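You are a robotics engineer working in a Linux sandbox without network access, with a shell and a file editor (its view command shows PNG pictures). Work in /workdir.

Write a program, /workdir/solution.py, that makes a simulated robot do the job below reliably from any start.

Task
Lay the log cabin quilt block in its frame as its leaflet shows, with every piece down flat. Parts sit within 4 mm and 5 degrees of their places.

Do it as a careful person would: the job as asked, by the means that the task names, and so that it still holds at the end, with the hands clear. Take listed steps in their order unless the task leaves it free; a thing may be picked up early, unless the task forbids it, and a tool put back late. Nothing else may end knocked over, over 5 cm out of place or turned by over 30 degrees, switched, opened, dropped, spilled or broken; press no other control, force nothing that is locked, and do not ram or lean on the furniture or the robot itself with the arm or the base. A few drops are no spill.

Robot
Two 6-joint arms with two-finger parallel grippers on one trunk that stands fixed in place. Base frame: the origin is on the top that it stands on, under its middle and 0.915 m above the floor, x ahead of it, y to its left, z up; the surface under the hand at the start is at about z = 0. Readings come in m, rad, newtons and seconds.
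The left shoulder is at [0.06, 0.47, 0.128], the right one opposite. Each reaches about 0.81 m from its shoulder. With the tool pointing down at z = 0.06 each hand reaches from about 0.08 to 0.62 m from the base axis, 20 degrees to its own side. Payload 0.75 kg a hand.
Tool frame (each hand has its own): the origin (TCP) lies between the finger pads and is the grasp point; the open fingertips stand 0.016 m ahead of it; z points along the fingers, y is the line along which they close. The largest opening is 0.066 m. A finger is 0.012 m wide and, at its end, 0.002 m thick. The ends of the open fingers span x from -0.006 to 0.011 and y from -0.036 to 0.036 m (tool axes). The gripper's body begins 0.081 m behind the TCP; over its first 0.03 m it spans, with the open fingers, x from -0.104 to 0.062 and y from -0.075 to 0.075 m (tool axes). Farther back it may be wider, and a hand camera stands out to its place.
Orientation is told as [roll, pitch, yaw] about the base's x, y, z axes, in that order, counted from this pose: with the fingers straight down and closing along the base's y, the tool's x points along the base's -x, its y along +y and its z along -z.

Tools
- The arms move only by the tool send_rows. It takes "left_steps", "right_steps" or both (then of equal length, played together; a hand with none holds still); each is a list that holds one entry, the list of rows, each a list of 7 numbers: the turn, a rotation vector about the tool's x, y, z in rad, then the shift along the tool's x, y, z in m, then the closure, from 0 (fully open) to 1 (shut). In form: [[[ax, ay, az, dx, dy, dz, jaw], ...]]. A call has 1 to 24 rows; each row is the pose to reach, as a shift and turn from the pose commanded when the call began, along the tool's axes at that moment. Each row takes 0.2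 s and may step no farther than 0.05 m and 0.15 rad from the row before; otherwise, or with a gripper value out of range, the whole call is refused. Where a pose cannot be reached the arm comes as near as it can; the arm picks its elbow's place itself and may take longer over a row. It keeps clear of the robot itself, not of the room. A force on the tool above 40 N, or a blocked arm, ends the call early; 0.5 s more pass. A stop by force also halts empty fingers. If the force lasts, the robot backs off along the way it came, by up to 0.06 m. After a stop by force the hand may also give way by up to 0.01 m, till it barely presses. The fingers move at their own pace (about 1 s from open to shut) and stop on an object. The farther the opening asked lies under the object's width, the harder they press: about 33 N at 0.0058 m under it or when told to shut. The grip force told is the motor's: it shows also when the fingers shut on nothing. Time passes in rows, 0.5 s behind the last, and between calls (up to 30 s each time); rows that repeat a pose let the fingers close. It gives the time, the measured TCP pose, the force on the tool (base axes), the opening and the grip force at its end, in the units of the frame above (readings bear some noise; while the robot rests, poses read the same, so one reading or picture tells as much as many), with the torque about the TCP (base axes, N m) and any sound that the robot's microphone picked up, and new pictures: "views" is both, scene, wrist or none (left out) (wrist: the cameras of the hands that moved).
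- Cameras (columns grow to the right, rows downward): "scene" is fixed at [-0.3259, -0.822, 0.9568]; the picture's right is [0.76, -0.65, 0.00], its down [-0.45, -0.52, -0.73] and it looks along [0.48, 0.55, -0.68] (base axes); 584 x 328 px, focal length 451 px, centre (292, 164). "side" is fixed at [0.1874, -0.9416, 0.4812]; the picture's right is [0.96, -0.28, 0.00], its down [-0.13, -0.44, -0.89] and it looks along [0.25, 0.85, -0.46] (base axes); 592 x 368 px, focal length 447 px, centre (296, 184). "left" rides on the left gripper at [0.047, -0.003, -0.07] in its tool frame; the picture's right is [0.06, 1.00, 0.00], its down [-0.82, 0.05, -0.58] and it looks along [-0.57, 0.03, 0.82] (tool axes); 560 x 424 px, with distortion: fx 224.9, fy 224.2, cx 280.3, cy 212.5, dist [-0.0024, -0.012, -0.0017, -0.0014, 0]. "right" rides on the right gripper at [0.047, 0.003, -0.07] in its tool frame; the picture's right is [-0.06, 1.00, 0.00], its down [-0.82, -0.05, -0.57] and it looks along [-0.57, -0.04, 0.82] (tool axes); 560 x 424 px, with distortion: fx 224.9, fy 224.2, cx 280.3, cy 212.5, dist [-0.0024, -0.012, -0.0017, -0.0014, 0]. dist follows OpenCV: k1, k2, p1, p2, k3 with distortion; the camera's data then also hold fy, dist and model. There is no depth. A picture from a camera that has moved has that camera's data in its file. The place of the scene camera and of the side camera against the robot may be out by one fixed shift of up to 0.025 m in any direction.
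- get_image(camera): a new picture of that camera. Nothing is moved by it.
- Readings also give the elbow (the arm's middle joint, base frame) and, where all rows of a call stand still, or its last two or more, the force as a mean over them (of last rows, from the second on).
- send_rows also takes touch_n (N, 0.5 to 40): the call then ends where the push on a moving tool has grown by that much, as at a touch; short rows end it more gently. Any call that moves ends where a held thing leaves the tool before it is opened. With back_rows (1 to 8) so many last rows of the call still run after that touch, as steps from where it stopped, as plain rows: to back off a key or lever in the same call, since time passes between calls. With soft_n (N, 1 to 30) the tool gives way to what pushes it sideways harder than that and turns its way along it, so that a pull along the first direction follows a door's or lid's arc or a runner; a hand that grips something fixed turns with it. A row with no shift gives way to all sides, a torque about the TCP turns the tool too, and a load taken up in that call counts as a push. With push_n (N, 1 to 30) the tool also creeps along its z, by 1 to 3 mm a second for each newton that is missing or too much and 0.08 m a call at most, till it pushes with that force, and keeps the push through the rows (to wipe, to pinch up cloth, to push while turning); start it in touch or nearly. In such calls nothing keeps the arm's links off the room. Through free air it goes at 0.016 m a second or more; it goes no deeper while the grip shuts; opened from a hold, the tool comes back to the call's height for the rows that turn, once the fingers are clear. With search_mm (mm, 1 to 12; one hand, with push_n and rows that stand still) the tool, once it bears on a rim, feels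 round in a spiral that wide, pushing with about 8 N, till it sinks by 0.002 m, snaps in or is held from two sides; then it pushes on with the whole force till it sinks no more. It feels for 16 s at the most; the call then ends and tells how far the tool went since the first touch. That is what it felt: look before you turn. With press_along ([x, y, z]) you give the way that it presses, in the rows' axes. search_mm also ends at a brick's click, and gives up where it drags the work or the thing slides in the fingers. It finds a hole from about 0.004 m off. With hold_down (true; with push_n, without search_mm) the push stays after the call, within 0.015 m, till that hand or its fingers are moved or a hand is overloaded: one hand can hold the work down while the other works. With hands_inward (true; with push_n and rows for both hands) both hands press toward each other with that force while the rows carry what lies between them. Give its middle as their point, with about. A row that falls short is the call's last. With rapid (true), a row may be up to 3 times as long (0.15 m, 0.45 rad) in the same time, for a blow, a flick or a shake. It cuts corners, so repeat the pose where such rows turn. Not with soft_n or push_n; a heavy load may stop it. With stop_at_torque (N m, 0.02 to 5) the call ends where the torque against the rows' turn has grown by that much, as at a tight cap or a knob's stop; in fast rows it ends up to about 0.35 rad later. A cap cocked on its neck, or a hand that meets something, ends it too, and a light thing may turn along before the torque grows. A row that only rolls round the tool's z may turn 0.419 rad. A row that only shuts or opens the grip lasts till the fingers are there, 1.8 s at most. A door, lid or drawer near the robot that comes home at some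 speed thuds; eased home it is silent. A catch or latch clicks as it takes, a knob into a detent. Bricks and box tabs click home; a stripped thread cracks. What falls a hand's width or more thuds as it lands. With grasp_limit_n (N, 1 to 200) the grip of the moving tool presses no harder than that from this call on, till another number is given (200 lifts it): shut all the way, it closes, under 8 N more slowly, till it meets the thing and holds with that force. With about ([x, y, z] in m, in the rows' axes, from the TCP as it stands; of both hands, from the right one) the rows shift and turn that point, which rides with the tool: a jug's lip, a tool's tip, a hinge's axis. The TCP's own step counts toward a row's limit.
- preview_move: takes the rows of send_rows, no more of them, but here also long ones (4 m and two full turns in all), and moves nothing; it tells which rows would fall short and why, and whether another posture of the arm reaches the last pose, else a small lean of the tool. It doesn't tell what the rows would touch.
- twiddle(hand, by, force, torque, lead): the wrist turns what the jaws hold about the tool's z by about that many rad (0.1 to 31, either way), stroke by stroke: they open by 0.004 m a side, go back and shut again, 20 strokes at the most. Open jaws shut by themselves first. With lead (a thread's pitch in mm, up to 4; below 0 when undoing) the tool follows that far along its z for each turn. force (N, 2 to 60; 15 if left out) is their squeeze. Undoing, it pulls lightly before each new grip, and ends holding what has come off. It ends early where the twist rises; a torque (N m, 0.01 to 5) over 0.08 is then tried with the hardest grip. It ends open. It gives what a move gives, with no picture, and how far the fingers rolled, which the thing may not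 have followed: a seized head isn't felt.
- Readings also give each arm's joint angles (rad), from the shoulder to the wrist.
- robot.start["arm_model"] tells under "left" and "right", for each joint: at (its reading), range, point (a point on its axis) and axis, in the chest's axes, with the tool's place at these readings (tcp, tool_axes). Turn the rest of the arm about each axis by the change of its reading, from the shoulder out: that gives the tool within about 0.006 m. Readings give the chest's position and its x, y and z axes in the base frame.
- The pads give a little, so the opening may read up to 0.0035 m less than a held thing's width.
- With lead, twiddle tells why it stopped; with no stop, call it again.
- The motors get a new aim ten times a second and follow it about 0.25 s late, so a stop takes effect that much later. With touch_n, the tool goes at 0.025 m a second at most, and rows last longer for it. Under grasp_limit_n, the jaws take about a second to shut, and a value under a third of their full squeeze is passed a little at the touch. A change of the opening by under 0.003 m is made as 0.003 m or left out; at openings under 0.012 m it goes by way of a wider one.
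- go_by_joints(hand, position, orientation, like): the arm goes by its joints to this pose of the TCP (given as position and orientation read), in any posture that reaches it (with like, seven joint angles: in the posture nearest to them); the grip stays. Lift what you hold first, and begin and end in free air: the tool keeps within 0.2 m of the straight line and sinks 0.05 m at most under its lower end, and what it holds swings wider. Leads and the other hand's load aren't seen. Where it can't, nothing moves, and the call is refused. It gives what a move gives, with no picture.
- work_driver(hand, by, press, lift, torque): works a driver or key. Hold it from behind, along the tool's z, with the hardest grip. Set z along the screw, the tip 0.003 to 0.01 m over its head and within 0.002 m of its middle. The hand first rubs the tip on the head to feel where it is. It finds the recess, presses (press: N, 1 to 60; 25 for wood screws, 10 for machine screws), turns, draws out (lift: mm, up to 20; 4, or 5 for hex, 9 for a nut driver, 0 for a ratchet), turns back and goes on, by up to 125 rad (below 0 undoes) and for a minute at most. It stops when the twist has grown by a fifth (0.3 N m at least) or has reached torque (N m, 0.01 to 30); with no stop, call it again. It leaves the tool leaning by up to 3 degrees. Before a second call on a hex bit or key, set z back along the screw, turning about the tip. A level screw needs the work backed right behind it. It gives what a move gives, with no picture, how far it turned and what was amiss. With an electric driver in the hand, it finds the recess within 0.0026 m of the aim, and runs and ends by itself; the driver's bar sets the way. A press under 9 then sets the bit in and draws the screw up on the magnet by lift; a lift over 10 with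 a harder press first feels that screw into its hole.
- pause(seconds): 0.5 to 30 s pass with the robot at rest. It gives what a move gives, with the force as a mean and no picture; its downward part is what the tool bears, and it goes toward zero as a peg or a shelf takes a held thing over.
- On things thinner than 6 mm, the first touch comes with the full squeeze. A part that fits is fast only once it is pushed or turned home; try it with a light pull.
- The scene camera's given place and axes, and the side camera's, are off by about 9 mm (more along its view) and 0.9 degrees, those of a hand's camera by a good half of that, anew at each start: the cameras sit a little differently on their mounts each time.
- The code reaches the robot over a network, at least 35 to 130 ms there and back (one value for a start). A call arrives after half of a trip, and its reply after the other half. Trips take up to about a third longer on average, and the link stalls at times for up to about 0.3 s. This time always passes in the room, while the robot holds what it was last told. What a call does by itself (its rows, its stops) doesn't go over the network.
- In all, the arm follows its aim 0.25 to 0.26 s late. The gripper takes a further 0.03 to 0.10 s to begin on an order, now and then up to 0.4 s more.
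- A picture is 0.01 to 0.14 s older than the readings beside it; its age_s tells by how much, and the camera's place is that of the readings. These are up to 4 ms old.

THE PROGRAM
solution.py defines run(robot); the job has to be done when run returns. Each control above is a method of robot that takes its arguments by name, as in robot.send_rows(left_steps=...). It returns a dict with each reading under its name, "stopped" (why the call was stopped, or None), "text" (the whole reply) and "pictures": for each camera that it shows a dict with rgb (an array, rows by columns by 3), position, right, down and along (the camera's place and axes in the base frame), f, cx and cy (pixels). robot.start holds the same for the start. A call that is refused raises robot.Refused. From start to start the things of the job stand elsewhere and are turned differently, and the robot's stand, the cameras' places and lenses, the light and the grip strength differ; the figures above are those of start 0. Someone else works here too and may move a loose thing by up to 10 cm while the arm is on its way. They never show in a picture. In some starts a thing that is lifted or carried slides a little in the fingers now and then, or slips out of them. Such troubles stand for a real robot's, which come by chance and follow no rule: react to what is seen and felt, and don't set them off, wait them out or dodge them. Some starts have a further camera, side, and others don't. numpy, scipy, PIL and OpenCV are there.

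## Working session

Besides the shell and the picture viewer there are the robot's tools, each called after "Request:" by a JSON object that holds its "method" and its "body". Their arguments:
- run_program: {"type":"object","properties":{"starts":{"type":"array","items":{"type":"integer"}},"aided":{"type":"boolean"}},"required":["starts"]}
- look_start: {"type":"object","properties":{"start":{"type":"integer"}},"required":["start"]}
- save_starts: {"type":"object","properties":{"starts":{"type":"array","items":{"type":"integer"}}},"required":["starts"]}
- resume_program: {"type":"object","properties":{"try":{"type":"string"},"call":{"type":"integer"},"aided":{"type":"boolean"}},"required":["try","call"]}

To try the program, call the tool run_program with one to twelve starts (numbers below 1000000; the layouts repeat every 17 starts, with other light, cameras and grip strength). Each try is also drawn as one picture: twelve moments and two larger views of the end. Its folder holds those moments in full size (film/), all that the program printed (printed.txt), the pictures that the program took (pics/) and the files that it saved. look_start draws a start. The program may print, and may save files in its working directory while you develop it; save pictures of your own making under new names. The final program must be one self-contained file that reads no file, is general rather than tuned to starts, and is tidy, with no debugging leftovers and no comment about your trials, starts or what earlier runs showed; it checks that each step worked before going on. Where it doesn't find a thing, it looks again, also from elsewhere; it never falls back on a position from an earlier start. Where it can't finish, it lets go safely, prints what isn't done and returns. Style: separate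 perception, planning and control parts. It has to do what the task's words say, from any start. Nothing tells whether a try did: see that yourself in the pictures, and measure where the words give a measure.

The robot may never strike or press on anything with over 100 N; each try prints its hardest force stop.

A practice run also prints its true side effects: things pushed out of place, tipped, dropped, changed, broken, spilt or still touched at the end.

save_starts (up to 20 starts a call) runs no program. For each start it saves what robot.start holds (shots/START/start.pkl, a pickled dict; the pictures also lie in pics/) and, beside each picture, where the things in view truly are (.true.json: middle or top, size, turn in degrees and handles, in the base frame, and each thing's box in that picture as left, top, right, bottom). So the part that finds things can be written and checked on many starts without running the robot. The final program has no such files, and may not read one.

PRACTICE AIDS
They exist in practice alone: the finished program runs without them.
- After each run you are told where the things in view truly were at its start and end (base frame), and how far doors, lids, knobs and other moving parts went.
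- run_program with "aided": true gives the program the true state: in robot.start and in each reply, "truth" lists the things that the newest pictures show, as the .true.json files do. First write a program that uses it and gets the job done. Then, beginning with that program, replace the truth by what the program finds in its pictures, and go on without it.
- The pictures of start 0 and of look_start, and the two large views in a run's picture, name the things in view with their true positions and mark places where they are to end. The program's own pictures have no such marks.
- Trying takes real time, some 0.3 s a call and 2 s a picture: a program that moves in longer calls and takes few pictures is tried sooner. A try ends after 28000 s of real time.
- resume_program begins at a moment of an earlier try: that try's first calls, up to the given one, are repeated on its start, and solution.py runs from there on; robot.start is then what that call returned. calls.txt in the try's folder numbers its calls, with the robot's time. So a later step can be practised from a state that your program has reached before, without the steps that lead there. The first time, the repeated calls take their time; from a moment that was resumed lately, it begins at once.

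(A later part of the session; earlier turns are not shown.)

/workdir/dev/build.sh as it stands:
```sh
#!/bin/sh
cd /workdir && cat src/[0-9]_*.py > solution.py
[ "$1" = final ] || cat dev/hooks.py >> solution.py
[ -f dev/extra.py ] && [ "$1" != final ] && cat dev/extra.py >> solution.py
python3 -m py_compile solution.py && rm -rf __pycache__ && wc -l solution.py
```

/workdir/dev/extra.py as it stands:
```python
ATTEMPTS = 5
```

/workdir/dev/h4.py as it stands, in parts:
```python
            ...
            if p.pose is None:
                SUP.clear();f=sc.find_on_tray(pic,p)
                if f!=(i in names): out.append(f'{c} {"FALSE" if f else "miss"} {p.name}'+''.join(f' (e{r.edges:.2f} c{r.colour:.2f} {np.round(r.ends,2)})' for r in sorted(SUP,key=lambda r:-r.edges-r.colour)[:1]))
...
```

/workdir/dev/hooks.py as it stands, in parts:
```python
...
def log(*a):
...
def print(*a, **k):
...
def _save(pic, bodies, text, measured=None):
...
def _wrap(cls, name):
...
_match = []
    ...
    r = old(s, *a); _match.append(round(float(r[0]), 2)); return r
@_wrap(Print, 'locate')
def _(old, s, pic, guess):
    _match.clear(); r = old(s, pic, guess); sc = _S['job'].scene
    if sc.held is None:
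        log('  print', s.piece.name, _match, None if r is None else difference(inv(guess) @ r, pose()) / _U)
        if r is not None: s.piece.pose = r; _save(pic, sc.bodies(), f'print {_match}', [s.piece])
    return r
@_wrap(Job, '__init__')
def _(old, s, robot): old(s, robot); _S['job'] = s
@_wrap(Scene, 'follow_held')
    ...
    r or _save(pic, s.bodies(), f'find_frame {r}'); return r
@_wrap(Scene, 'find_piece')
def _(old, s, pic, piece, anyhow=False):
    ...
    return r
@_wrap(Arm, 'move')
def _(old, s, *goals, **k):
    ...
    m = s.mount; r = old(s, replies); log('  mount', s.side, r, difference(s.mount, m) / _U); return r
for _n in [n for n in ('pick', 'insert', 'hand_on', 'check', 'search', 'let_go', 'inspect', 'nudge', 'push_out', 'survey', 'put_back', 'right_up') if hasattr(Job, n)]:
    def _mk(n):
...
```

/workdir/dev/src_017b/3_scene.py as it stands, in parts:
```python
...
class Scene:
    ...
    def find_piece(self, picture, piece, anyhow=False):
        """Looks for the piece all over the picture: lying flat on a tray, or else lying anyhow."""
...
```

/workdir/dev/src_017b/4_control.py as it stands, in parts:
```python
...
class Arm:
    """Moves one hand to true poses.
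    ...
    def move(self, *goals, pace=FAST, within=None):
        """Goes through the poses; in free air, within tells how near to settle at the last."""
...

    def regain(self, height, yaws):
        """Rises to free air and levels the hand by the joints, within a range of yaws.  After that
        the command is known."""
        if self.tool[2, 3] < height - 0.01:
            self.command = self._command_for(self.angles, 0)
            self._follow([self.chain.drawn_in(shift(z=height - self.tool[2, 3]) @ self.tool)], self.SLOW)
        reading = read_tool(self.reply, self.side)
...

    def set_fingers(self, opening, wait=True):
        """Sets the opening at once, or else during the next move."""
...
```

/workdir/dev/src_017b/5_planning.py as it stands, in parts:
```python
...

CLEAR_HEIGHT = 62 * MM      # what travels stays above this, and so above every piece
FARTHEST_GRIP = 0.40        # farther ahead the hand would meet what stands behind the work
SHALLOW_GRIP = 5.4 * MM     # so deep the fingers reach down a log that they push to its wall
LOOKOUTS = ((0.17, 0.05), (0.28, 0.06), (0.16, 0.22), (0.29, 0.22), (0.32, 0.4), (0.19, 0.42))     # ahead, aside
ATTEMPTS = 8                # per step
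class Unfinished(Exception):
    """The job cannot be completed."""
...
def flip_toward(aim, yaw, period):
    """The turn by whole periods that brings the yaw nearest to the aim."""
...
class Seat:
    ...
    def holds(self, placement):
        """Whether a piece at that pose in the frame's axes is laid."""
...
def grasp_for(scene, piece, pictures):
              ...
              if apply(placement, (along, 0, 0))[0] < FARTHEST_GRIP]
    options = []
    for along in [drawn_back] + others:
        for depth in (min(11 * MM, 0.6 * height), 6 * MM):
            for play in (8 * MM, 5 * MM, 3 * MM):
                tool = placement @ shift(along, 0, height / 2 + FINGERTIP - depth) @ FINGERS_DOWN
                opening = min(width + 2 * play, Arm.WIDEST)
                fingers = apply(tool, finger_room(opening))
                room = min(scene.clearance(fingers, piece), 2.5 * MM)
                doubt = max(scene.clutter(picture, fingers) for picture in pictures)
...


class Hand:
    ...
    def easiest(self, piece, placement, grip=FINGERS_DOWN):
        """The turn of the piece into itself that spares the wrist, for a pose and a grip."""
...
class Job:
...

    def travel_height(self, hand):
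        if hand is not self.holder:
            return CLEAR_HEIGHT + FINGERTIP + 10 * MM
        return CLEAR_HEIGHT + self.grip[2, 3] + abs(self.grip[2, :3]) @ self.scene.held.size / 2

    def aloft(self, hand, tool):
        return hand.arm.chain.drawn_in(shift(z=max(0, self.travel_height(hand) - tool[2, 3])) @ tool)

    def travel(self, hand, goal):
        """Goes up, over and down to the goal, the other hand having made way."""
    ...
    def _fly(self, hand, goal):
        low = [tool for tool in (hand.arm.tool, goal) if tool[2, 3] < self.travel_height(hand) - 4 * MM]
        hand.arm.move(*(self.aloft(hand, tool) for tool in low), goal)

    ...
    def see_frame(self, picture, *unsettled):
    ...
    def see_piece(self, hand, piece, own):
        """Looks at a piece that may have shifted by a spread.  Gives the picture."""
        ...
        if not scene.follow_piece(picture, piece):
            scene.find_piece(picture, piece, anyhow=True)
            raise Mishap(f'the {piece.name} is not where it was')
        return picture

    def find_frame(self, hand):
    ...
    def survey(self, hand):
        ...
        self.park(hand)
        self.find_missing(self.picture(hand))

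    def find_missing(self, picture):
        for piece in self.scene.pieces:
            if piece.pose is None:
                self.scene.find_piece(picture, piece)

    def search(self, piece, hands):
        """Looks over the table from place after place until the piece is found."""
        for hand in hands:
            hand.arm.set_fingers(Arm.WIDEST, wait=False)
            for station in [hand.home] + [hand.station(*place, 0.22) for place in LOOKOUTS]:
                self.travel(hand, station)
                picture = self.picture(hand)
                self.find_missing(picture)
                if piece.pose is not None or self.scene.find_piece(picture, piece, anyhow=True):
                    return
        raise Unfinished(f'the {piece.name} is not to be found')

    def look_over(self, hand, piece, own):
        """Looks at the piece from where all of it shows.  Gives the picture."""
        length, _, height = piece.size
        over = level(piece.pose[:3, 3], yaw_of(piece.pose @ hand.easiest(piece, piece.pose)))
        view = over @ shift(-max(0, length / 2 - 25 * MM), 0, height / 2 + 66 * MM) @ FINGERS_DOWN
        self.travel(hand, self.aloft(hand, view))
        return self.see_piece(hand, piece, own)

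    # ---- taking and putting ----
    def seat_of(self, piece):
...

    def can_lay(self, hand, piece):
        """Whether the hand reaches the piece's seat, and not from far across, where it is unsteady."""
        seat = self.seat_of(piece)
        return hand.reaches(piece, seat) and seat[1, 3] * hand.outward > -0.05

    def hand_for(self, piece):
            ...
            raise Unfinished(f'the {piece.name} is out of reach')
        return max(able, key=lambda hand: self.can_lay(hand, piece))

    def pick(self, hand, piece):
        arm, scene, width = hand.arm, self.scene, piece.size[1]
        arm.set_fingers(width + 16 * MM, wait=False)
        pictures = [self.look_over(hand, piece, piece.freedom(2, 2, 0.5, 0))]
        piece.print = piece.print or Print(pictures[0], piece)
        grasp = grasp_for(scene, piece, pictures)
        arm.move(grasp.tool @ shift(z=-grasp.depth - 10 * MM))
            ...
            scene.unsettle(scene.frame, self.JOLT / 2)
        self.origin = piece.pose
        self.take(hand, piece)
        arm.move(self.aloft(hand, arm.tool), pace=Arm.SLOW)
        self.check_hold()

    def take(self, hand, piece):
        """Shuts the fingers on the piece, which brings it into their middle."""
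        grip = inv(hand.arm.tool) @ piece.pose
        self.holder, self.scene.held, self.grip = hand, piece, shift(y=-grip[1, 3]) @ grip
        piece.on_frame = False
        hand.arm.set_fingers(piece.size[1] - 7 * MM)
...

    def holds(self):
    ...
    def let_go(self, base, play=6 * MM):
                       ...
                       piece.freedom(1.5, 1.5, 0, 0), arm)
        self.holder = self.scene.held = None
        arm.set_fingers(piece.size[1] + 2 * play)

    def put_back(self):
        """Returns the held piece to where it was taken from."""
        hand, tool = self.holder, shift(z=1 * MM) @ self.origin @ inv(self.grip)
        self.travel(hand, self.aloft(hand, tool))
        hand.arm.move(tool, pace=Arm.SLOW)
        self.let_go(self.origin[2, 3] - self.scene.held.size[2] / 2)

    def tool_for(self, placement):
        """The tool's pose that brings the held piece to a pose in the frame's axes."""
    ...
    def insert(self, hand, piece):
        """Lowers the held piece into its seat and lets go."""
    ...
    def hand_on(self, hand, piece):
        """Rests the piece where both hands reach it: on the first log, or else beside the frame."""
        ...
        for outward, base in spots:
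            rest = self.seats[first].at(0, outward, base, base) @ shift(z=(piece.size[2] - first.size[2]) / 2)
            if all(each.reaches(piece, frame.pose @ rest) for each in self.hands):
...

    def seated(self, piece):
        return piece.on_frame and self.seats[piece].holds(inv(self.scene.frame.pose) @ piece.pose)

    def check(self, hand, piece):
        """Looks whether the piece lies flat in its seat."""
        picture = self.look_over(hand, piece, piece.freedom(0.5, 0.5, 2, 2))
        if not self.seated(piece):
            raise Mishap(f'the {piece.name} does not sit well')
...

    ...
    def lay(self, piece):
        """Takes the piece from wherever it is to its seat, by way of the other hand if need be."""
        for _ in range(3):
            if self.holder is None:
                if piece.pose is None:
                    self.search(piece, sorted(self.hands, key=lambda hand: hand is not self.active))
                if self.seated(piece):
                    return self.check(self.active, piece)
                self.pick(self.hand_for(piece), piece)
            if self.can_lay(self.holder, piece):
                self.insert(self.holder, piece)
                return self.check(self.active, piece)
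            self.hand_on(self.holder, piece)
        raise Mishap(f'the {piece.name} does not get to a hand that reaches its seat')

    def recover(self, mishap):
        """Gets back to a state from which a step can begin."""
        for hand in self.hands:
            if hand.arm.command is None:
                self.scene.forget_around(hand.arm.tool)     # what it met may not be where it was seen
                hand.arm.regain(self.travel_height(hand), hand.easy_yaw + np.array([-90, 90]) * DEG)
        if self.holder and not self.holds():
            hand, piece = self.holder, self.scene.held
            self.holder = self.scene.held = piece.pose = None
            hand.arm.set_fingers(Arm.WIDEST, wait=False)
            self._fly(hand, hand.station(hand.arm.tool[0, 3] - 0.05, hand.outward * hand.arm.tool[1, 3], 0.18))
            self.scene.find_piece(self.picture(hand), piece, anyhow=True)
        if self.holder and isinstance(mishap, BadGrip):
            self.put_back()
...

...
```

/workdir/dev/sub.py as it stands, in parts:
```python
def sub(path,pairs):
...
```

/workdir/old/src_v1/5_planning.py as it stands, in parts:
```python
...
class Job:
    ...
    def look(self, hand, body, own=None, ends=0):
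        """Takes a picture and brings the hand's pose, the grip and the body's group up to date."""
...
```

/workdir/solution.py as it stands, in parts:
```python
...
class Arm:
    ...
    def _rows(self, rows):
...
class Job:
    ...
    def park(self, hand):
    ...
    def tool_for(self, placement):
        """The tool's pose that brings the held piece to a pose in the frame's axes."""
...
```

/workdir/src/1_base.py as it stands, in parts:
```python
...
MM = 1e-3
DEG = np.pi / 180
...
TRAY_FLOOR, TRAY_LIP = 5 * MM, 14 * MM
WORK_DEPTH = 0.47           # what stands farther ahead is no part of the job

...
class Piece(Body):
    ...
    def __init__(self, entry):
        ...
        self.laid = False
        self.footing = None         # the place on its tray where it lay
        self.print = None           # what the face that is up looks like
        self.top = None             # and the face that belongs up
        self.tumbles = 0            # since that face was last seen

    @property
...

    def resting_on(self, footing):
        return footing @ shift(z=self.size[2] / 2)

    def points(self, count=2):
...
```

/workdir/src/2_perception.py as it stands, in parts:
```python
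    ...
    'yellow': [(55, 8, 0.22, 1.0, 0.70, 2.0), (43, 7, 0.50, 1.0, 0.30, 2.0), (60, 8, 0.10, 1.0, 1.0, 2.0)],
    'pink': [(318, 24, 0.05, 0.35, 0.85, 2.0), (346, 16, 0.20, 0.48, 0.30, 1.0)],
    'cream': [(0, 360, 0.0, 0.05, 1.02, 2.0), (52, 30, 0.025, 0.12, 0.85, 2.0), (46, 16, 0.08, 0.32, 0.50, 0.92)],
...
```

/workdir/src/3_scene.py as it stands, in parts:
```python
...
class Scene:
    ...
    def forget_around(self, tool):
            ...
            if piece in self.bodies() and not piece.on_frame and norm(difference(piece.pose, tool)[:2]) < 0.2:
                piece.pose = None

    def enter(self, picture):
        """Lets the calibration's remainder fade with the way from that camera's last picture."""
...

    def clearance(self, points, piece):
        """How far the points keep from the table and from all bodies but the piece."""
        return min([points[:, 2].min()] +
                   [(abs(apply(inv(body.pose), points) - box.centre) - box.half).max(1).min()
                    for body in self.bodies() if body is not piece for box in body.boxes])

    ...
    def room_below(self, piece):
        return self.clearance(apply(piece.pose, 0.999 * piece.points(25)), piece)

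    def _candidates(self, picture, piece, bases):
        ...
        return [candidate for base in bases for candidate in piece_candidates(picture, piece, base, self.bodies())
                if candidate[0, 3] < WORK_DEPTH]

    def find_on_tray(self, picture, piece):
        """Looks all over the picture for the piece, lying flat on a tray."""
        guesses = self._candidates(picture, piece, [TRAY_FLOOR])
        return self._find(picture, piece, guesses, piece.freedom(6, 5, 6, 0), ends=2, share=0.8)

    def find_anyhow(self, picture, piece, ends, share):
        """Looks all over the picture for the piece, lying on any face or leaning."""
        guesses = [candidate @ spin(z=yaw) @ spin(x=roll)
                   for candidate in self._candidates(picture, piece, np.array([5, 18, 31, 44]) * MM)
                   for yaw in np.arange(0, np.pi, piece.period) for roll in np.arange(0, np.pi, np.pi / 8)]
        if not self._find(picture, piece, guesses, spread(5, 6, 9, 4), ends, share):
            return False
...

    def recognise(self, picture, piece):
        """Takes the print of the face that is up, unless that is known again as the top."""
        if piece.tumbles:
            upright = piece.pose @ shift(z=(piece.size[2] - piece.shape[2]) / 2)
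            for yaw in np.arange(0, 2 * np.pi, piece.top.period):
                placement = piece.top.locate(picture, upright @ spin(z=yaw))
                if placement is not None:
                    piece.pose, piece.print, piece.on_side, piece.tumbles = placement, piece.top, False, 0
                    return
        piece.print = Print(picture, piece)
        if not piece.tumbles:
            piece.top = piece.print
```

```bash
cd /workdir; export OMP_NUM_THREADS=1; cat > /tmp/e.py <<'E'
exec(open('/workdir/dev/sub.py').read())
sub('2_perception.py',[("(318, 24, 0.05, 0.35, 0.85, 2.0)","(322, 27, 0.05, 0.35, 0.85, 2.0)")])
sub('1_base.py',[("""        self.footing = None         # the place on its tray where it lay
        self.print = None           # what the face that is up looks like
        self.top = None             # and the face that belongs up
        self.tumbles = 0            # since that face was last seen
""","""        self.footing = None         # the place on its tray where it lay at first
        self.trace = None           # where it was before it got lost
        self.print = None           # what the face that is up looks like
        self.top = None             # and the face that belongs up
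        self.tumbles = 0            # how often it may have rolled since that face was last seen
"""),
("""    def resting_on(self, footing):
        return footing @ shift(z=self.size[2] / 2)
""","""    def lose(self):
        self.trace, self.pose, self.on_frame = self.pose, None, False
        self.tumbles += self.top is not None
""")])
sub('3_scene.py',[("""                piece.pose = None

    def enter""","""                piece.lose()

    def enter"""),
("""    def clearance(self, points, piece):
        \"\"\"How far the points keep from the table and from all bodies but the piece.\"\"\"
""","""    def highest(self):
        return max([RIM_TOP] + [apply(piece.pose, piece.points())[:, 2].max()
                                for piece in self.bodies() if piece is not self.frame])

    def clearance(self, points, but=None):
        \"\"\"How far the points keep from the table and from the bodies.\"\"\"
"""),
("for body in self.bodies() if body is not piece for box in body.boxes])","for body in self.bodies() if body is not but for box in body.boxes])"),
("return self.clearance(apply(piece.pose, 0.999 * piece.points(25)), piece)","return self.clearance(apply(piece.pose, piece.points(25)), but=piece)"),
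("""    def find_on_tray(self, picture, piece):
        \"\"\"Looks all over the picture for the piece, lying flat on a tray.\"\"\"
        guesses = self._candidates(picture, piece, [TRAY_FLOOR])
        return self._find(picture, piece, guesses, piece.freedom(6, 5, 6, 0), ends=2, share=0.8)

    def find_anyhow(self, picture, piece, ends, share):
        \"\"\"Looks all over the picture for the piece, lying on any face or leaning.\"\"\"
        guesses = [candidate @ spin(z=yaw) @ spin(x=roll)
                   for candidate in self._candidates(picture, piece, np.array([5, 18, 31, 44]) * MM)
                   for yaw in np.arange(0, np.pi, piece.period) for roll in np.arange(0, np.pi, np.pi / 8)]
""","""    def find_on_tray(self, picture, piece, ends):
        \"\"\"Looks all over the picture for the piece, lying flat on a tray.\"\"\"
        guesses = self._candidates(picture, piece, [TRAY_FLOOR])
        found = self._find(picture, piece, guesses, piece.freedom(6, 5, 6, 0), ends, share=0.8)
        if found and piece.footing is None:
            piece.footing = piece.pose @ shift(z=-piece.size[2] / 2)
        return found

    def find_missing(self, picture):
        for piece in self.pieces:
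            if piece.pose is None and not piece.tumbles:
                self.find_on_tray(picture, piece, ends=2)

    def find_anyhow(self, picture, piece, ends, share):
        \"\"\"Looks all over the picture for the piece, leaning or, if it may have rolled, on any face.\"\"\"
        rolls = np.pi / 8 * (np.arange(8) if piece.tumbles else np.arange(-1, 2))
        guesses = [candidate @ spin(z=yaw) @ spin(x=roll)
                   for candidate in self._candidates(picture, piece, np.array([5, 18, 31, 44]) * MM)
                   for yaw in np.arange(0, np.pi, piece.period) for roll in rolls]
"""),
("""    def recognise(self, picture, piece):
        \"\"\"Takes the print of the face that is up, unless that is known again as the top.\"\"\"
        if piece.tumbles:
            upright = piece.pose @ shift(z=(piece.size[2] - piece.shape[2]) / 2)
            for yaw in np.arange(0, 2 * np.pi, piece.top.period):
                placement = piece.top.locate(picture, upright @ spin(z=yaw))
                if placement is not None:
                    piece.pose, piece.print, piece.on_side, piece.tumbles = placement, piece.top, False, 0
                    return
        piece.print = Print(picture, piece)
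        if not piece.tumbles:
            piece.top = piece.print
""","""    def find_closely(self, picture, piece):
        \"\"\"Looks for the piece in a picture from near by.\"\"\"
        if self.find_on_tray(picture, piece, ends=1) and self.recognise(picture, piece):
            return True
        found = self.find_anyhow(picture, piece, ends=1, share=0.8)
        if found:
            self.recognise(picture, piece)
        return found

    def recognise(self, picture, piece):
        \"\"\"Gets to know the face of the piece that is up, and tells whether that is its top.\"\"\"
        if piece.tumbles:
            upright = piece.pose @ shift(z=(piece.size[2] - piece.shape[2]) / 2)
            for yaw in np.arange(0, 2 * np.pi, piece.top.period):
                placement = piece.top.locate(picture, upright @ spin(z=yaw))
                if placement is not None:
                    piece.pose, piece.print, piece.on_side, piece.tumbles = placement, piece.top, False, 0
                    break
        piece.print = piece.print or Print(picture, piece)
        if not piece.tumbles:
            piece.top = piece.print
        return not piece.tumbles
""")])
sub('5_planning.py',[
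("CLEAR_HEIGHT = 62 * MM      # what travels stays above this, and so above every piece\n","CLEAR_HEIGHT = 62 * MM      # what travels stays above this at least\n"),
("LOOKOUTS = (","STEEPEST_GRIP = 25 * DEG    # a hand that leans more would meet the piece's neighbours\nLOOKOUTS = ("),
("""    options = []
    for along in [drawn_back] + others:
        for depth in (min(11 * MM, 0.6 * height), 6 * MM):
            for play in (8 * MM, 5 * MM, 3 * MM):
                tool = placement @ shift(along, 0, height / 2 + FINGERTIP - depth) @ FINGERS_DOWN
""","""    righting = unit(np.cross(placement[2, :3], (0, 0, -1))) * max(0, tilt_of(placement) - STEEPEST_GRIP)
    options = []
    for along in [drawn_back] + others:
        for depth in (min(11 * MM, 0.6 * height), 6 * MM):
            for play in (8 * MM, 5 * MM, 3 * MM):
                tool = placement @ pose((along, 0, 0), turn(righting)) @ shift(z=height / 2 + FINGERTIP - depth)
                tool = tool @ FINGERS_DOWN
"""),
("room = min(scene.clearance(fingers, piece), 2.5 * MM)","room = min(scene.clearance(fingers), 2.5 * MM)"),
("""    def travel_height(self, hand):
        if hand is not self.holder:
            return CLEAR_HEIGHT + FINGERTIP + 10 * MM
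        return CLEAR_HEIGHT + self.grip[2, 3] + abs(self.grip[2, :3]) @ self.scene.held.size / 2

    def aloft(self, hand, tool):
        return hand.arm.chain.drawn_in(shift(z=max(0, self.travel_height(hand) - tool[2, 3])) @ tool)
""","""    def rise(self, hand, tool):
        \"\"\"How far the hand has to rise from a pose to pass over the work with what it holds.\"\"\"
        lowest = tool[2, 3] - FINGERTIP - 10 * MM
        if hand is self.holder:
            lowest = apply(tool @ self.grip, self.scene.held.points())[:, 2].min()
        return max(0, max(CLEAR_HEIGHT, self.scene.highest() + 7 * MM) - lowest)

    def aloft(self, hand, tool):
        return hand.arm.chain.drawn_in(shift(z=self.rise(hand, tool)) @ tool)
"""),
("if tool[2, 3] < self.travel_height(hand) - 4 * MM]","if self.rise(hand, tool) > 4 * MM]"),
("""            scene.find_piece(picture, piece, anyhow=True)
            raise Mishap(f'the {piece.name} is not where it was')
        return picture
""","""            piece.lose()
            raise Mishap(f'the {piece.name} is not where it was')
        scene.recognise(picture, piece)
        return picture
"""),
("""        self.find_missing(self.picture(hand))

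    def find_missing(self, picture):
        for piece in self.scene.pieces:
            if piece.pose is None:
                self.scene.find_piece(picture, piece)

    def search(self, piece, hands):
        \"\"\"Looks over the table from place after place until the piece is found.\"\"\"
        for hand in hands:
            hand.arm.set_fingers(Arm.WIDEST, wait=False)
            for station in [hand.home] + [hand.station(*place, 0.22) for place in LOOKOUTS]:
                self.travel(hand, station)
                picture = self.picture(hand)
                self.find_missing(picture)
                if piece.pose is not None or self.scene.find_piece(picture, piece, anyhow=True):
                    return
        raise Unfinished(f'the {piece.name} is not to be found')

    def look_over(self, hand, piece, own):
        \"\"\"Looks at the piece from where all of it shows.  Gives the picture.\"\"\"
        length, _, height = piece.size
        over = level(piece.pose[:3, 3], yaw_of(piece.pose @ hand.easiest(piece, piece.pose)))
        view = over @ shift(-max(0, length / 2 - 25 * MM), 0, height / 2 + 66 * MM) @ FINGERS_DOWN
        self.travel(hand, self.aloft(hand, view))
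        return self.see_piece(hand, piece, own)
""","""        self.scene.find_missing(self.picture(hand))

    def hover(self, hand, piece):
        \"\"\"Goes to where all of the piece shows.\"\"\"
        length, _, height = piece.size
        over = level(piece.pose[:3, 3], yaw_of(piece.pose @ hand.easiest(piece, piece.pose)))
        view = over @ shift(-max(0, length / 2 - 25 * MM), 0, height / 2 + 66 * MM) @ FINGERS_DOWN
        self.travel(hand, self.aloft(hand, shift(x=min(0, FARTHEST_GRIP - view[0, 3])) @ view))

    def spot(self, hand, piece):
        \"\"\"Whether the piece shows from where the hand is; what is doubtful gets a closer look.\"\"\"
        scene, picture = self.scene, self.picture(hand)
        scene.find_missing(picture)
        if piece.pose is None and scene.find_anyhow(picture, piece, ends=0, share=0.6):
            try:
                self.hover(hand, piece)
            finally:
                piece.pose = None
            picture = self.picture(hand)
            if piece.on_frame:
                self.see_frame(picture)
            scene.find_closely(picture, piece)
        return piece.pose is not None

    def search(self, piece):
        \"\"\"Looks over the table, first where the piece was last, until it is found.\"\"\"
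        near = [hand for hand in self.hands if piece.trace is not None and hand.reaches(piece, piece.trace)]
        for hand in sorted(self.hands, key=lambda hand: (hand not in near, hand is not self.active)):
            stations = [hand.home] + [hand.station(*place, 0.22) for place in LOOKOUTS]
            if hand in near:
                ahead, aside = piece.trace[:2, 3] * (1, hand.outward)
                stations.insert(0, hand.station(np.clip(ahead - 0.03, 0.16, 0.34), aside, 0.18))
            for station in stations:
                self._fly(hand, self.aloft(hand, hand.arm.tool)) if False else None
                hand.arm.set_fingers(Arm.WIDEST, wait=False)
                self.travel(hand, station)
                if self.spot(hand, piece):
                    return
        raise Unfinished(f'the {piece.name} is not to be found')
""".replace("                self._fly(hand, self.aloft(hand, hand.arm.tool)) if False else None\n","")),
("""    def can_lay(self, hand, piece):
        \"\"\"Whether the hand reaches the piece's seat, and not from far across, where it is unsteady.\"\"\"
        seat = self.seat_of(piece)
""","""    def turning_place(self, hand, piece):
        \"\"\"The outermost place on the hand's tray that is known to be free, if there is one.\"\"\"
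        places = [each.footing for each in self.scene.pieces
                  if each.footing is not None and (each.laid or each is piece) and hand.reaches(piece, each.footing)]
        return max(places, key=lambda place: place[1, 3] * hand.outward, default=None)

    def can_go_on(self, hand, piece):
        \"\"\"Whether the hand gets to where the piece goes next, and not far across, where it is unsteady.\"\"\"
        if piece.overturned:
            return self.turning_place(hand, piece) is not None
        seat = self.seat_of(piece)
"""),
("return max(able, key=lambda hand: self.can_lay(hand, piece))","return max(able, key=lambda hand: self.can_go_on(hand, piece))"),
("""        arm, scene, width = hand.arm, self.scene, piece.size[1]
        arm.set_fingers(width + 16 * MM, wait=False)
        pictures = [self.look_over(hand, piece, piece.freedom(2, 2, 0.5, 0))]
        piece.print = piece.print or Print(pictures[0], piece)
""","""        arm, scene = hand.arm, self.scene
        arm.set_fingers(piece.size[1] + 16 * MM, wait=False)
        self.hover(hand, piece)
        pictures = [self.see_piece(hand, piece, piece.freedom(2, 2, 0.5, 0))]
"""),
("""        \"\"\"Shuts the fingers on the piece, which brings it into their middle.\"\"\"
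        grip = inv(hand.arm.tool) @ piece.pose
        self.holder, self.scene.held, self.grip = hand, piece, shift(y=-grip[1, 3]) @ grip
""","""        \"\"\"Shuts the fingers on the piece, which brings it into their middle and square to them.\"\"\"
        grip = inv(hand.arm.tool) @ piece.pose
        side = grip[:3, abs(grip[1, :2]).argmax()]
        self.grip = displaced(grip, np.r_[0, -grip[1, 3], 0, np.cross(side, (0, np.sign(side[1]), 0))])
        self.holder, self.scene.held = hand, piece
"""),
("""        self.holder = self.scene.held = None
        arm.set_fingers(piece.size[1] + 2 * play)
""","""        self.holder = self.scene.held = None
        arm.set_fingers(piece.size[1] + 2 * play)

    def give_up_hold(self):
        \"\"\"Opens the fingers a little, not knowing where the piece will be found.\"\"\"
        arm, piece = self.holder.arm, self.scene.held
        piece.pose = arm.tool @ self.grip
        piece.lose()
        self.holder = self.scene.held = None
        arm.set_fingers(arm.opening + 6 * MM)
"""),
("shift(z=(piece.size[2] - first.size[2]) / 2)","shift(z=(piece.size[2] - first.shape[2]) / 2)"),
("""    def seated(self, piece):
        return piece.on_frame and self.seats[piece].holds(inv(self.scene.frame.pose) @ piece.pose)
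""","""    def turn_over(self, hand, piece):
        \"\"\"Stands the held piece on an edge and tips it outward onto its next face.\"\"\"
        arm, out, (_, width, height) = hand.arm, hand.outward, piece.size
        place = self.turning_place(hand, piece)
        place = place @ flip_toward(0, yaw_of(place), np.pi)
        self.origin = place @ shift(z=height / 2)
        self.origin = self.origin @ flip_toward(0, yaw_of(inv(self.grip) @ FINGERS_DOWN), piece.period)
        edge = place @ shift(y=-out * height / 2)
        tipped = shift(z=2 * MM) @ edge @ spin(x=-out * 45 * DEG) @ shift(y=-out * width / 2) @ inv(place) @ self.origin
        self.travel(hand, self.aloft(hand, tipped @ inv(self.grip)))
        self.picture(hand)
        tool = tipped @ inv(self.grip)
        arm.move(shift(z=10 * MM) @ tool, pace=Arm.SLOW, within=1.5 * MM)
        arm.move(tool, pace=Arm.GENTLE)
        self.give_up_hold()
        tool = shift(*place[:3, :3] @ (0, out * 15 * MM, 2 * MM)) @ tool
        arm.move(tool, tool @ shift(z=-50 * MM), pace=2 * Arm.GENTLE)

    def seated(self, piece):
        return (piece.on_frame and not piece.overturned
                and self.seats[piece].holds(inv(self.scene.frame.pose) @ piece.pose))
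"""),
("""        picture = self.look_over(hand, piece, piece.freedom(0.5, 0.5, 2, 2))
""","""        self.hover(hand, piece)
        picture = self.see_piece(hand, piece, piece.freedom(0.5, 0.5, 2, 2))
"""),
("""        for _ in range(3):
            if self.holder is None:
                if piece.pose is None:
                    self.search(piece, sorted(self.hands, key=lambda hand: hand is not self.active))
""","""        for _ in range(9):
            if self.holder is None:
                if piece.pose is None:
                    self.search(piece)
"""),
("""            if self.can_lay(self.holder, piece):
                self.insert(self.holder, piece)
                return self.check(self.active, piece)
            self.hand_on(self.holder, piece)
        raise Mishap(f'the {piece.name} does not get to a hand that reaches its seat')
""","""            if not self.can_go_on(self.holder, piece):
                self.hand_on(self.holder, piece)
            elif piece.overturned:
                self.turn_over(self.holder, piece)
            else:
                self.insert(self.holder, piece)
                return self.check(self.active, piece)
        raise Mishap(f'the {piece.name} does not get upright into a hand that reaches its seat')
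"""),
("""        for hand in self.hands:
            if hand.arm.command is None:
                self.scene.forget_around(hand.arm.tool)     # what it met may not be where it was seen
                hand.arm.regain(self.travel_height(hand), hand.easy_yaw + np.array([-90, 90]) * DEG)
        if self.holder and not self.holds():
            hand, piece = self.holder, self.scene.held
            self.holder = self.scene.held = piece.pose = None
            hand.arm.set_fingers(Arm.WIDEST, wait=False)
            self._fly(hand, hand.station(hand.arm.tool[0, 3] - 0.05, hand.outward * hand.arm.tool[1, 3], 0.18))
            self.scene.find_piece(self.picture(hand), piece, anyhow=True)
""","""        for hand in self.hands:
            if hand.arm.command is None:
                hand.arm.regain(self.rise(hand, hand.arm.tool), hand.easy_yaw + np.array([-90, 90]) * DEG)
                self.scene.forget_around(hand.arm.tool)     # what it met may not be where it was seen
        if self.holder and not self.holds():
            self.give_up_hold()
"""),
])
sub('4_control.py',[("def regain(self, height, yaws):","def regain(self, rise, yaws):"),
("""        if self.tool[2, 3] < height - 0.01:
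""","""        if rise > 10 * MM:
"""),("shift(z=height - self.tool[2, 3]) @ self.tool","shift(z=rise) @ self.tool")])
E
python3 /tmp/e.py; sed -i 's/sc.find_on_tray(pic,p)/sc.find_on_tray(pic,p,2)/' dev/h4.py
python3 - <<'E'
exec(open('/workdir/dev/lib.py').read())
# righting sign check
pl=spin(z=1.0)@spin(x=40*DEG)@spin(y=10*DEG)
r=unit(np.cross(pl[2,:3],(0,0,-1)))*max(0,tilt_of(pl)-STEEPEST_GRIP)
print(tilt_of(pl)/DEG,tilt_of(pl@pose(rotation=turn(r)))/DEG)
E
```

```text
41.0264613700155 24.99999999999999
```

```bash
cd /workdir; export OMP_NUM_THREADS=1; cat > /tmp/e.py <<'E'
exec(open('/workdir/dev/sub.py').read())
sub('1_base.py',[("WORK_DEPTH = 0.47           # what stands farther ahead is no part of the job","WORK_DEPTH = (0.08, 0.47)   # nearer stands the robot; what stands farther ahead is no part of the job")])
sub('3_scene.py',[("if candidate[0, 3] < WORK_DEPTH]","if WORK_DEPTH[0] < candidate[0, 3] < WORK_DEPTH[1]]"),
("""        found = self._find(picture, piece, guesses, piece.freedom(6, 5, 6, 0), ends, share=0.8)
        if found and piece.footing is None:
            piece.footing = piece.pose @ shift(z=-piece.size[2] / 2)
        return found
""","""        return self._find(picture, piece, guesses, piece.freedom(6, 5, 6, 0), ends, share=0.8)
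""")])
sub('5_planning.py',[
("""    def hover(self, hand, piece):
        \"\"\"Goes to where all of the piece shows.\"\"\"
        length, _, height = piece.size
        over = level(piece.pose[:3, 3], yaw_of(piece.pose @ hand.easiest(piece, piece.pose)))
""","""    def hover(self, hand, piece, placement):
        \"\"\"Goes to where all of the piece shows, if it lies at that pose.\"\"\"
        length, _, height = piece.size
        over = level(placement[:3, 3], yaw_of(placement @ hand.easiest(piece, placement)))
"""),
("""            try:
                self.hover(hand, piece)
            finally:
                piece.pose = None
            picture = self.picture(hand)
            if piece.on_frame:
                self.see_frame(picture)
            scene.find_closely(picture, piece)
""","""            glimpse, piece.pose = piece.pose, None
            if hand.reaches(piece, glimpse):
                self.hover(hand, piece, glimpse)
                picture = self.picture(hand)
                if piece.on_frame:
                    self.see_frame(picture)
                scene.find_closely(picture, piece)
"""),
("""        self.hover(hand, piece)
        pictures = [""","""        self.hover(hand, piece, piece.pose)
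        pictures = ["""),
("""        self.hover(hand, piece)
        picture = self.see_piece""","""        self.hover(hand, piece, piece.pose)
        picture = self.see_piece"""),
("""        self.origin = piece.pose
        self.take(hand, piece)
""","""        self.origin = piece.pose
        if piece.footing is None:
            piece.footing = level(piece.pose[:3, 3] - (0, 0, piece.size[2] / 2), wrap(yaw_of(piece.pose), np.pi))
        self.take(hand, piece)
"""),
("""        place = place @ flip_toward(0, yaw_of(place), np.pi)
        self.origin = place @ shift(z=height / 2)
        self.origin = self.origin @ flip_toward(0, yaw_of(inv(self.grip) @ FINGERS_DOWN), piece.period)
        edge = place @ shift(y=-out * height / 2)
        tipped = shift(z=2 * MM) @ edge @ spin(x=-out * 45 * DEG) @ shift(y=-out * width / 2) @ inv(place) @ self.origin
""","""        standing = shift(z=height / 2) @ flip_toward(0, yaw_of(inv(self.grip) @ FINGERS_DOWN), piece.period)
        edge = place @ shift(0, -out * height / 2, 2 * MM)
        tipped = edge @ spin(x=-out * 45 * DEG) @ shift(y=-out * width / 2) @ standing
        self.origin = place @ standing
"""),
])
E
python3 /tmp/e.py
python3 - <<'E'
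s=open('/workdir/dev/hooks.py').read()
a=s.index("@_wrap(Print, 'locate')"); b=s.index("@_wrap(Job, '__init__')")
s=s[:a]+'''@_wrap(Print, 'locate')
def _(old, s, pic, guess):
    _match.clear(); r = old(s, pic, guess); sc = _S['job'].scene
    if sc.held is None:
        piece = next(p for p in sc.pieces if s in (p.print, p.top))
        log('  print', piece.name, 'top' if s is piece.top else 'other', _match, None if r is None else difference(inv(guess) @ r, pose()) / _U)
        if r is not None: keep, piece.pose = piece.pose, r; _save(pic, sc.bodies(), f'print {_match}', [piece]); piece.pose = keep
    return r
'''+s[b:]
a=s.index("@_wrap(Scene, 'find_piece')"); b=s.index("@_wrap(Arm, 'move')")
s=s[:a]+'''for _n in ('find_on_tray', 'find_anyhow'):
    def _mk(n):
        @_wrap(Scene, n)
        def _(old, s, pic, piece, *a, **k):
            r = old(s, pic, piece, *a, **k)
            if r or k.get('ends') != 2:
                log('  find_piece', n, k, piece.name, r, r and (piece.pose[:3, 3] / MM, Rotation.from_matrix(piece.pose[:3, :3]).as_euler('xyz') / DEG, 'frame' * piece.on_frame, 'SIDE' * piece.on_side, piece.tumbles))
                _save(pic, s.bodies(), f'{n} {piece.name} {r}')
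            return r
    _mk(_n)
'''+s[b:]
s=s.replace("'put_back', 'right_up')","'put_back', 'turn_over', 'give_up_hold')")
open('/workdir/dev/hooks.py','w').write(s)
E
grep -n "def turn_over" -A22 src/5_planning.py; cat dev/snap.py | head -40; cat dev/sum.py; ls runs/017_start30; head -c 600 runs/017_start30/printed.txt
```

```text
454:    def turn_over(self, hand, piece):
455-        """Stands the held piece on an edge and tips it outward onto its next face."""
456-        arm, out, (_, width, height) = hand.arm, hand.outward, piece.size
457-        place = self.turning_place(hand, piece)
458-        standing = shift(z=height / 2) @ flip_toward(0, yaw_of(inv(self.grip) @ FINGERS_DOWN), piece.period)
459-        edge = place @ shift(0, -out * height / 2, 2 * MM)
460-        tipped = edge @ spin(x=-out * 45 * DEG) @ shift(y=-out * width / 2) @ standing
461-        self.origin = place @ standing
462-        self.travel(hand, self.aloft(hand, tipped @ inv(self.grip)))
463-        self.picture(hand)
464-        tool = tipped @ inv(self.grip)
465-        arm.move(shift(z=10 * MM) @ tool, pace=Arm.SLOW, within=1.5 * MM)
466-        arm.move(tool, pace=Arm.GENTLE)
467-        self.give_up_hold()
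468-        tool = shift(*place[:3, :3] @ (0, out * 15 * MM, 2 * MM)) @ tool
469-        arm.move(tool, tool @ shift(z=-50 * MM), pace=2 * Arm.GENTLE)
470-
471-    def seated(self, piece):
472-        return (piece.on_frame and not piece.overturned
473-                and self.seats[piece].holds(inv(self.scene.frame.pose) @ piece.pose))
474-
475-    def check(self, hand, piece):
476-        """Looks whether the piece lies flat in its seat."""
# replays runs with their own solution.py and saves the state at each picture
exec(open('/workdir/dev/lib.py').read())
import tempfile,io,contextlib
for run in sys.argv[1:]:
    rb=Replay(run); os.chdir(tempfile.mkdtemp()); G={}
    exec(compile(open(f'/workdir/runs/{run}/solution.py').read(),'solution.py','exec'),G); G['_save']=lambda *a,**k:None
    out={}; S={}
    def state(job,hand):
        sc=job.scene; idx=lambda r:-1 if r is rb.start else next(i for i,(n,x) in enumerate(rb.replies) if x is r)
        return dict(hands=[(h.arm.calibration.estimate.copy(),h.camera.mount,h.camera.white,idx(h.arm.reply)) for h in job.hands],
            bodies=[(b.pose,b.on_frame,getattr(b,'laid',0)) for b in [sc.frame]+sc.pieces],cov=sc.belief.covariance.copy(),hand=job.hands.index(hand),
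            held=sc.held and sc.pieces.index(sc.held),holder=job.holder and job.hands.index(job.holder),grip=job.grip)
    def wrap_(cls,name,f):
        old=getattr(cls,name); setattr(cls,name,lambda *a,**k:f(old,*a,**k))
    def flush():
        if S.get('open'): out[S['open'],True]=state(S['job'],S['hand']); S['open']=None
    def picture(old,job,hand,*a,**k): flush(); S.update(job=job,hand=hand); return old(job,hand,*a,**k)
    def enter(old,sc,pic): old(sc,pic); out[rb.n,False]=state(S['job'],S['hand']); S['open']=rb.n
    def call(old,*a,**k): flush(); return old(*a,**k)
    wrap_(G['Job'],'picture',picture); wrap_(G['Scene'],'enter',enter); wrap_(G['Arm'],'_call',call)
    try:
        with contextlib.redirect_stdout(io.StringIO()): G['_run'](rb)
    except KeyboardInterrupt as e: print(e)
    print(run,rb.n,len(rb.replies),len(out)); pickle.dump(out,open(f'/workdir/runs/{run}/snaps.pkl','wb'))
import re,sys,glob
# one line per insertion: outward gaps after each stage and at the check
for run in sys.argv[1:]:
  for f in sorted(glob.glob(f'/workdir/runs/{run}*/log.txt')):
    print('==',f.split('/')[-2]); cur=''
    for l in open(f):
        t=re.sub(r'\s+',' ',l[11:]).strip().replace('[ ','[').replace(' ]',']')
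        if t.startswith(('INSERT','HAND_ON')):
            if cur: print(cur)
            cur=l[1:4].strip()+' '+t[0]+' '+' '.join(t.split()[1:]).replace(' log','').replace('right','r').replace('left','l')+':'; m=[]
        elif t.startswith('MISFIT') and cur and not cur.endswith('.'):
            a=re.findall(r'-?\d+\.\d*',t); cur+=f' o{a[1]},{a[2]}'+(f' a{a[0]} u{a[3]},{a[4]} .' if '| ' in cur[-22:] or cur.endswith('|') else '')
        elif t.startswith('CHECK') and not cur.endswith('.'): cur+=' |'
        elif t.startswith('PRINT') and cur: cur+=' !'+t[-14:]
    print(cur)
calls.txt
film
film.png
log.txt
ov
pics
printed.txt
replies.pkl
snaps.pkl
solution.py
Mishap: the right arm stopped: stopped in row 9 (right hand): the held thing left the tool; the commanded pose is now the measured one.
Mishap: the right arm stopped: stopped in row 12 (right hand): the held thing left the tool; the commanded pose is now the measured one.
Mishap: the red hearth square is not in the fingers.
The quilt block is laid.
```

```bash
cd /workdir; cat > dev/extra_drop.py <<'E'
ATTEMPTS = 6
_D = {}
def _drop(job, hand, kind, tool=None):
    log('FORCED DROP', kind, job.scene.held.name)
    arm = hand.arm
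    if tool is not None: arm.move(tool)
    closure = arm.closure
    arm.set_fingers(job.scene.held.size[1] + 10 * MM); arm.closure = closure; arm._rows([np.zeros(6)])
    arm.command = None
    raise Mishap('forced drop')
def _plan(job):
    if not _D:
        rng = _D['rng'] = np.random.default_rng(int(abs(job.left.arm.robot.start['left_position'][0]) * 1e6))
        for p in job.scene.pieces:
            _D[p] = rng.choice(['lift', 'mid', 'seat', 'roll'], p=[.2, .3, .25, .25]) if rng.random() < .3 else None
        log('DROPS', [(p.name, _D[p]) for p in job.scene.pieces if _D[p]])
    return _D
@_wrap(Job, 'line_up')
def _(old, s, hand, placement, within):
    piece = s.scene.held; kind = _plan(s)[piece]; rng = _D['rng']; _D[piece] = None
    tool = hand.arm.tool
    if kind == 'lift': _drop(s, hand, kind)
    if kind in ('mid', 'roll'):
        s.flip = hand.easiest(piece, s.scene.frame.pose @ placement, s.grip)
        goal = displaced(tool, difference(s.aloft(hand, s.tool_for(placement)), tool) * rng.uniform(.15, .9))
        if kind == 'roll': goal = s.aloft(hand, goal @ spin(x=rng.choice([-1, 1]) * 40 * DEG))
        for other in s.hands:
            if other is not hand: s.park(other)
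        _drop(s, hand, kind, goal)
    old(s, hand, placement, within)
    if kind == 'seat': _drop(s, hand, kind, s.aloft(hand, hand.arm.tool) @ shift(*rng.normal(0, .012, 2)) @ spin(z=rng.normal(0, .15)))
E
cp dev/extra.py dev/extra_plain.py; cp dev/extra_drop.py dev/extra.py; dev/build.sh; cp -r src dev/src_018; python3 -m pyflakes solution.py 2>/dev/null | head
```

```text
2010 solution.py
```

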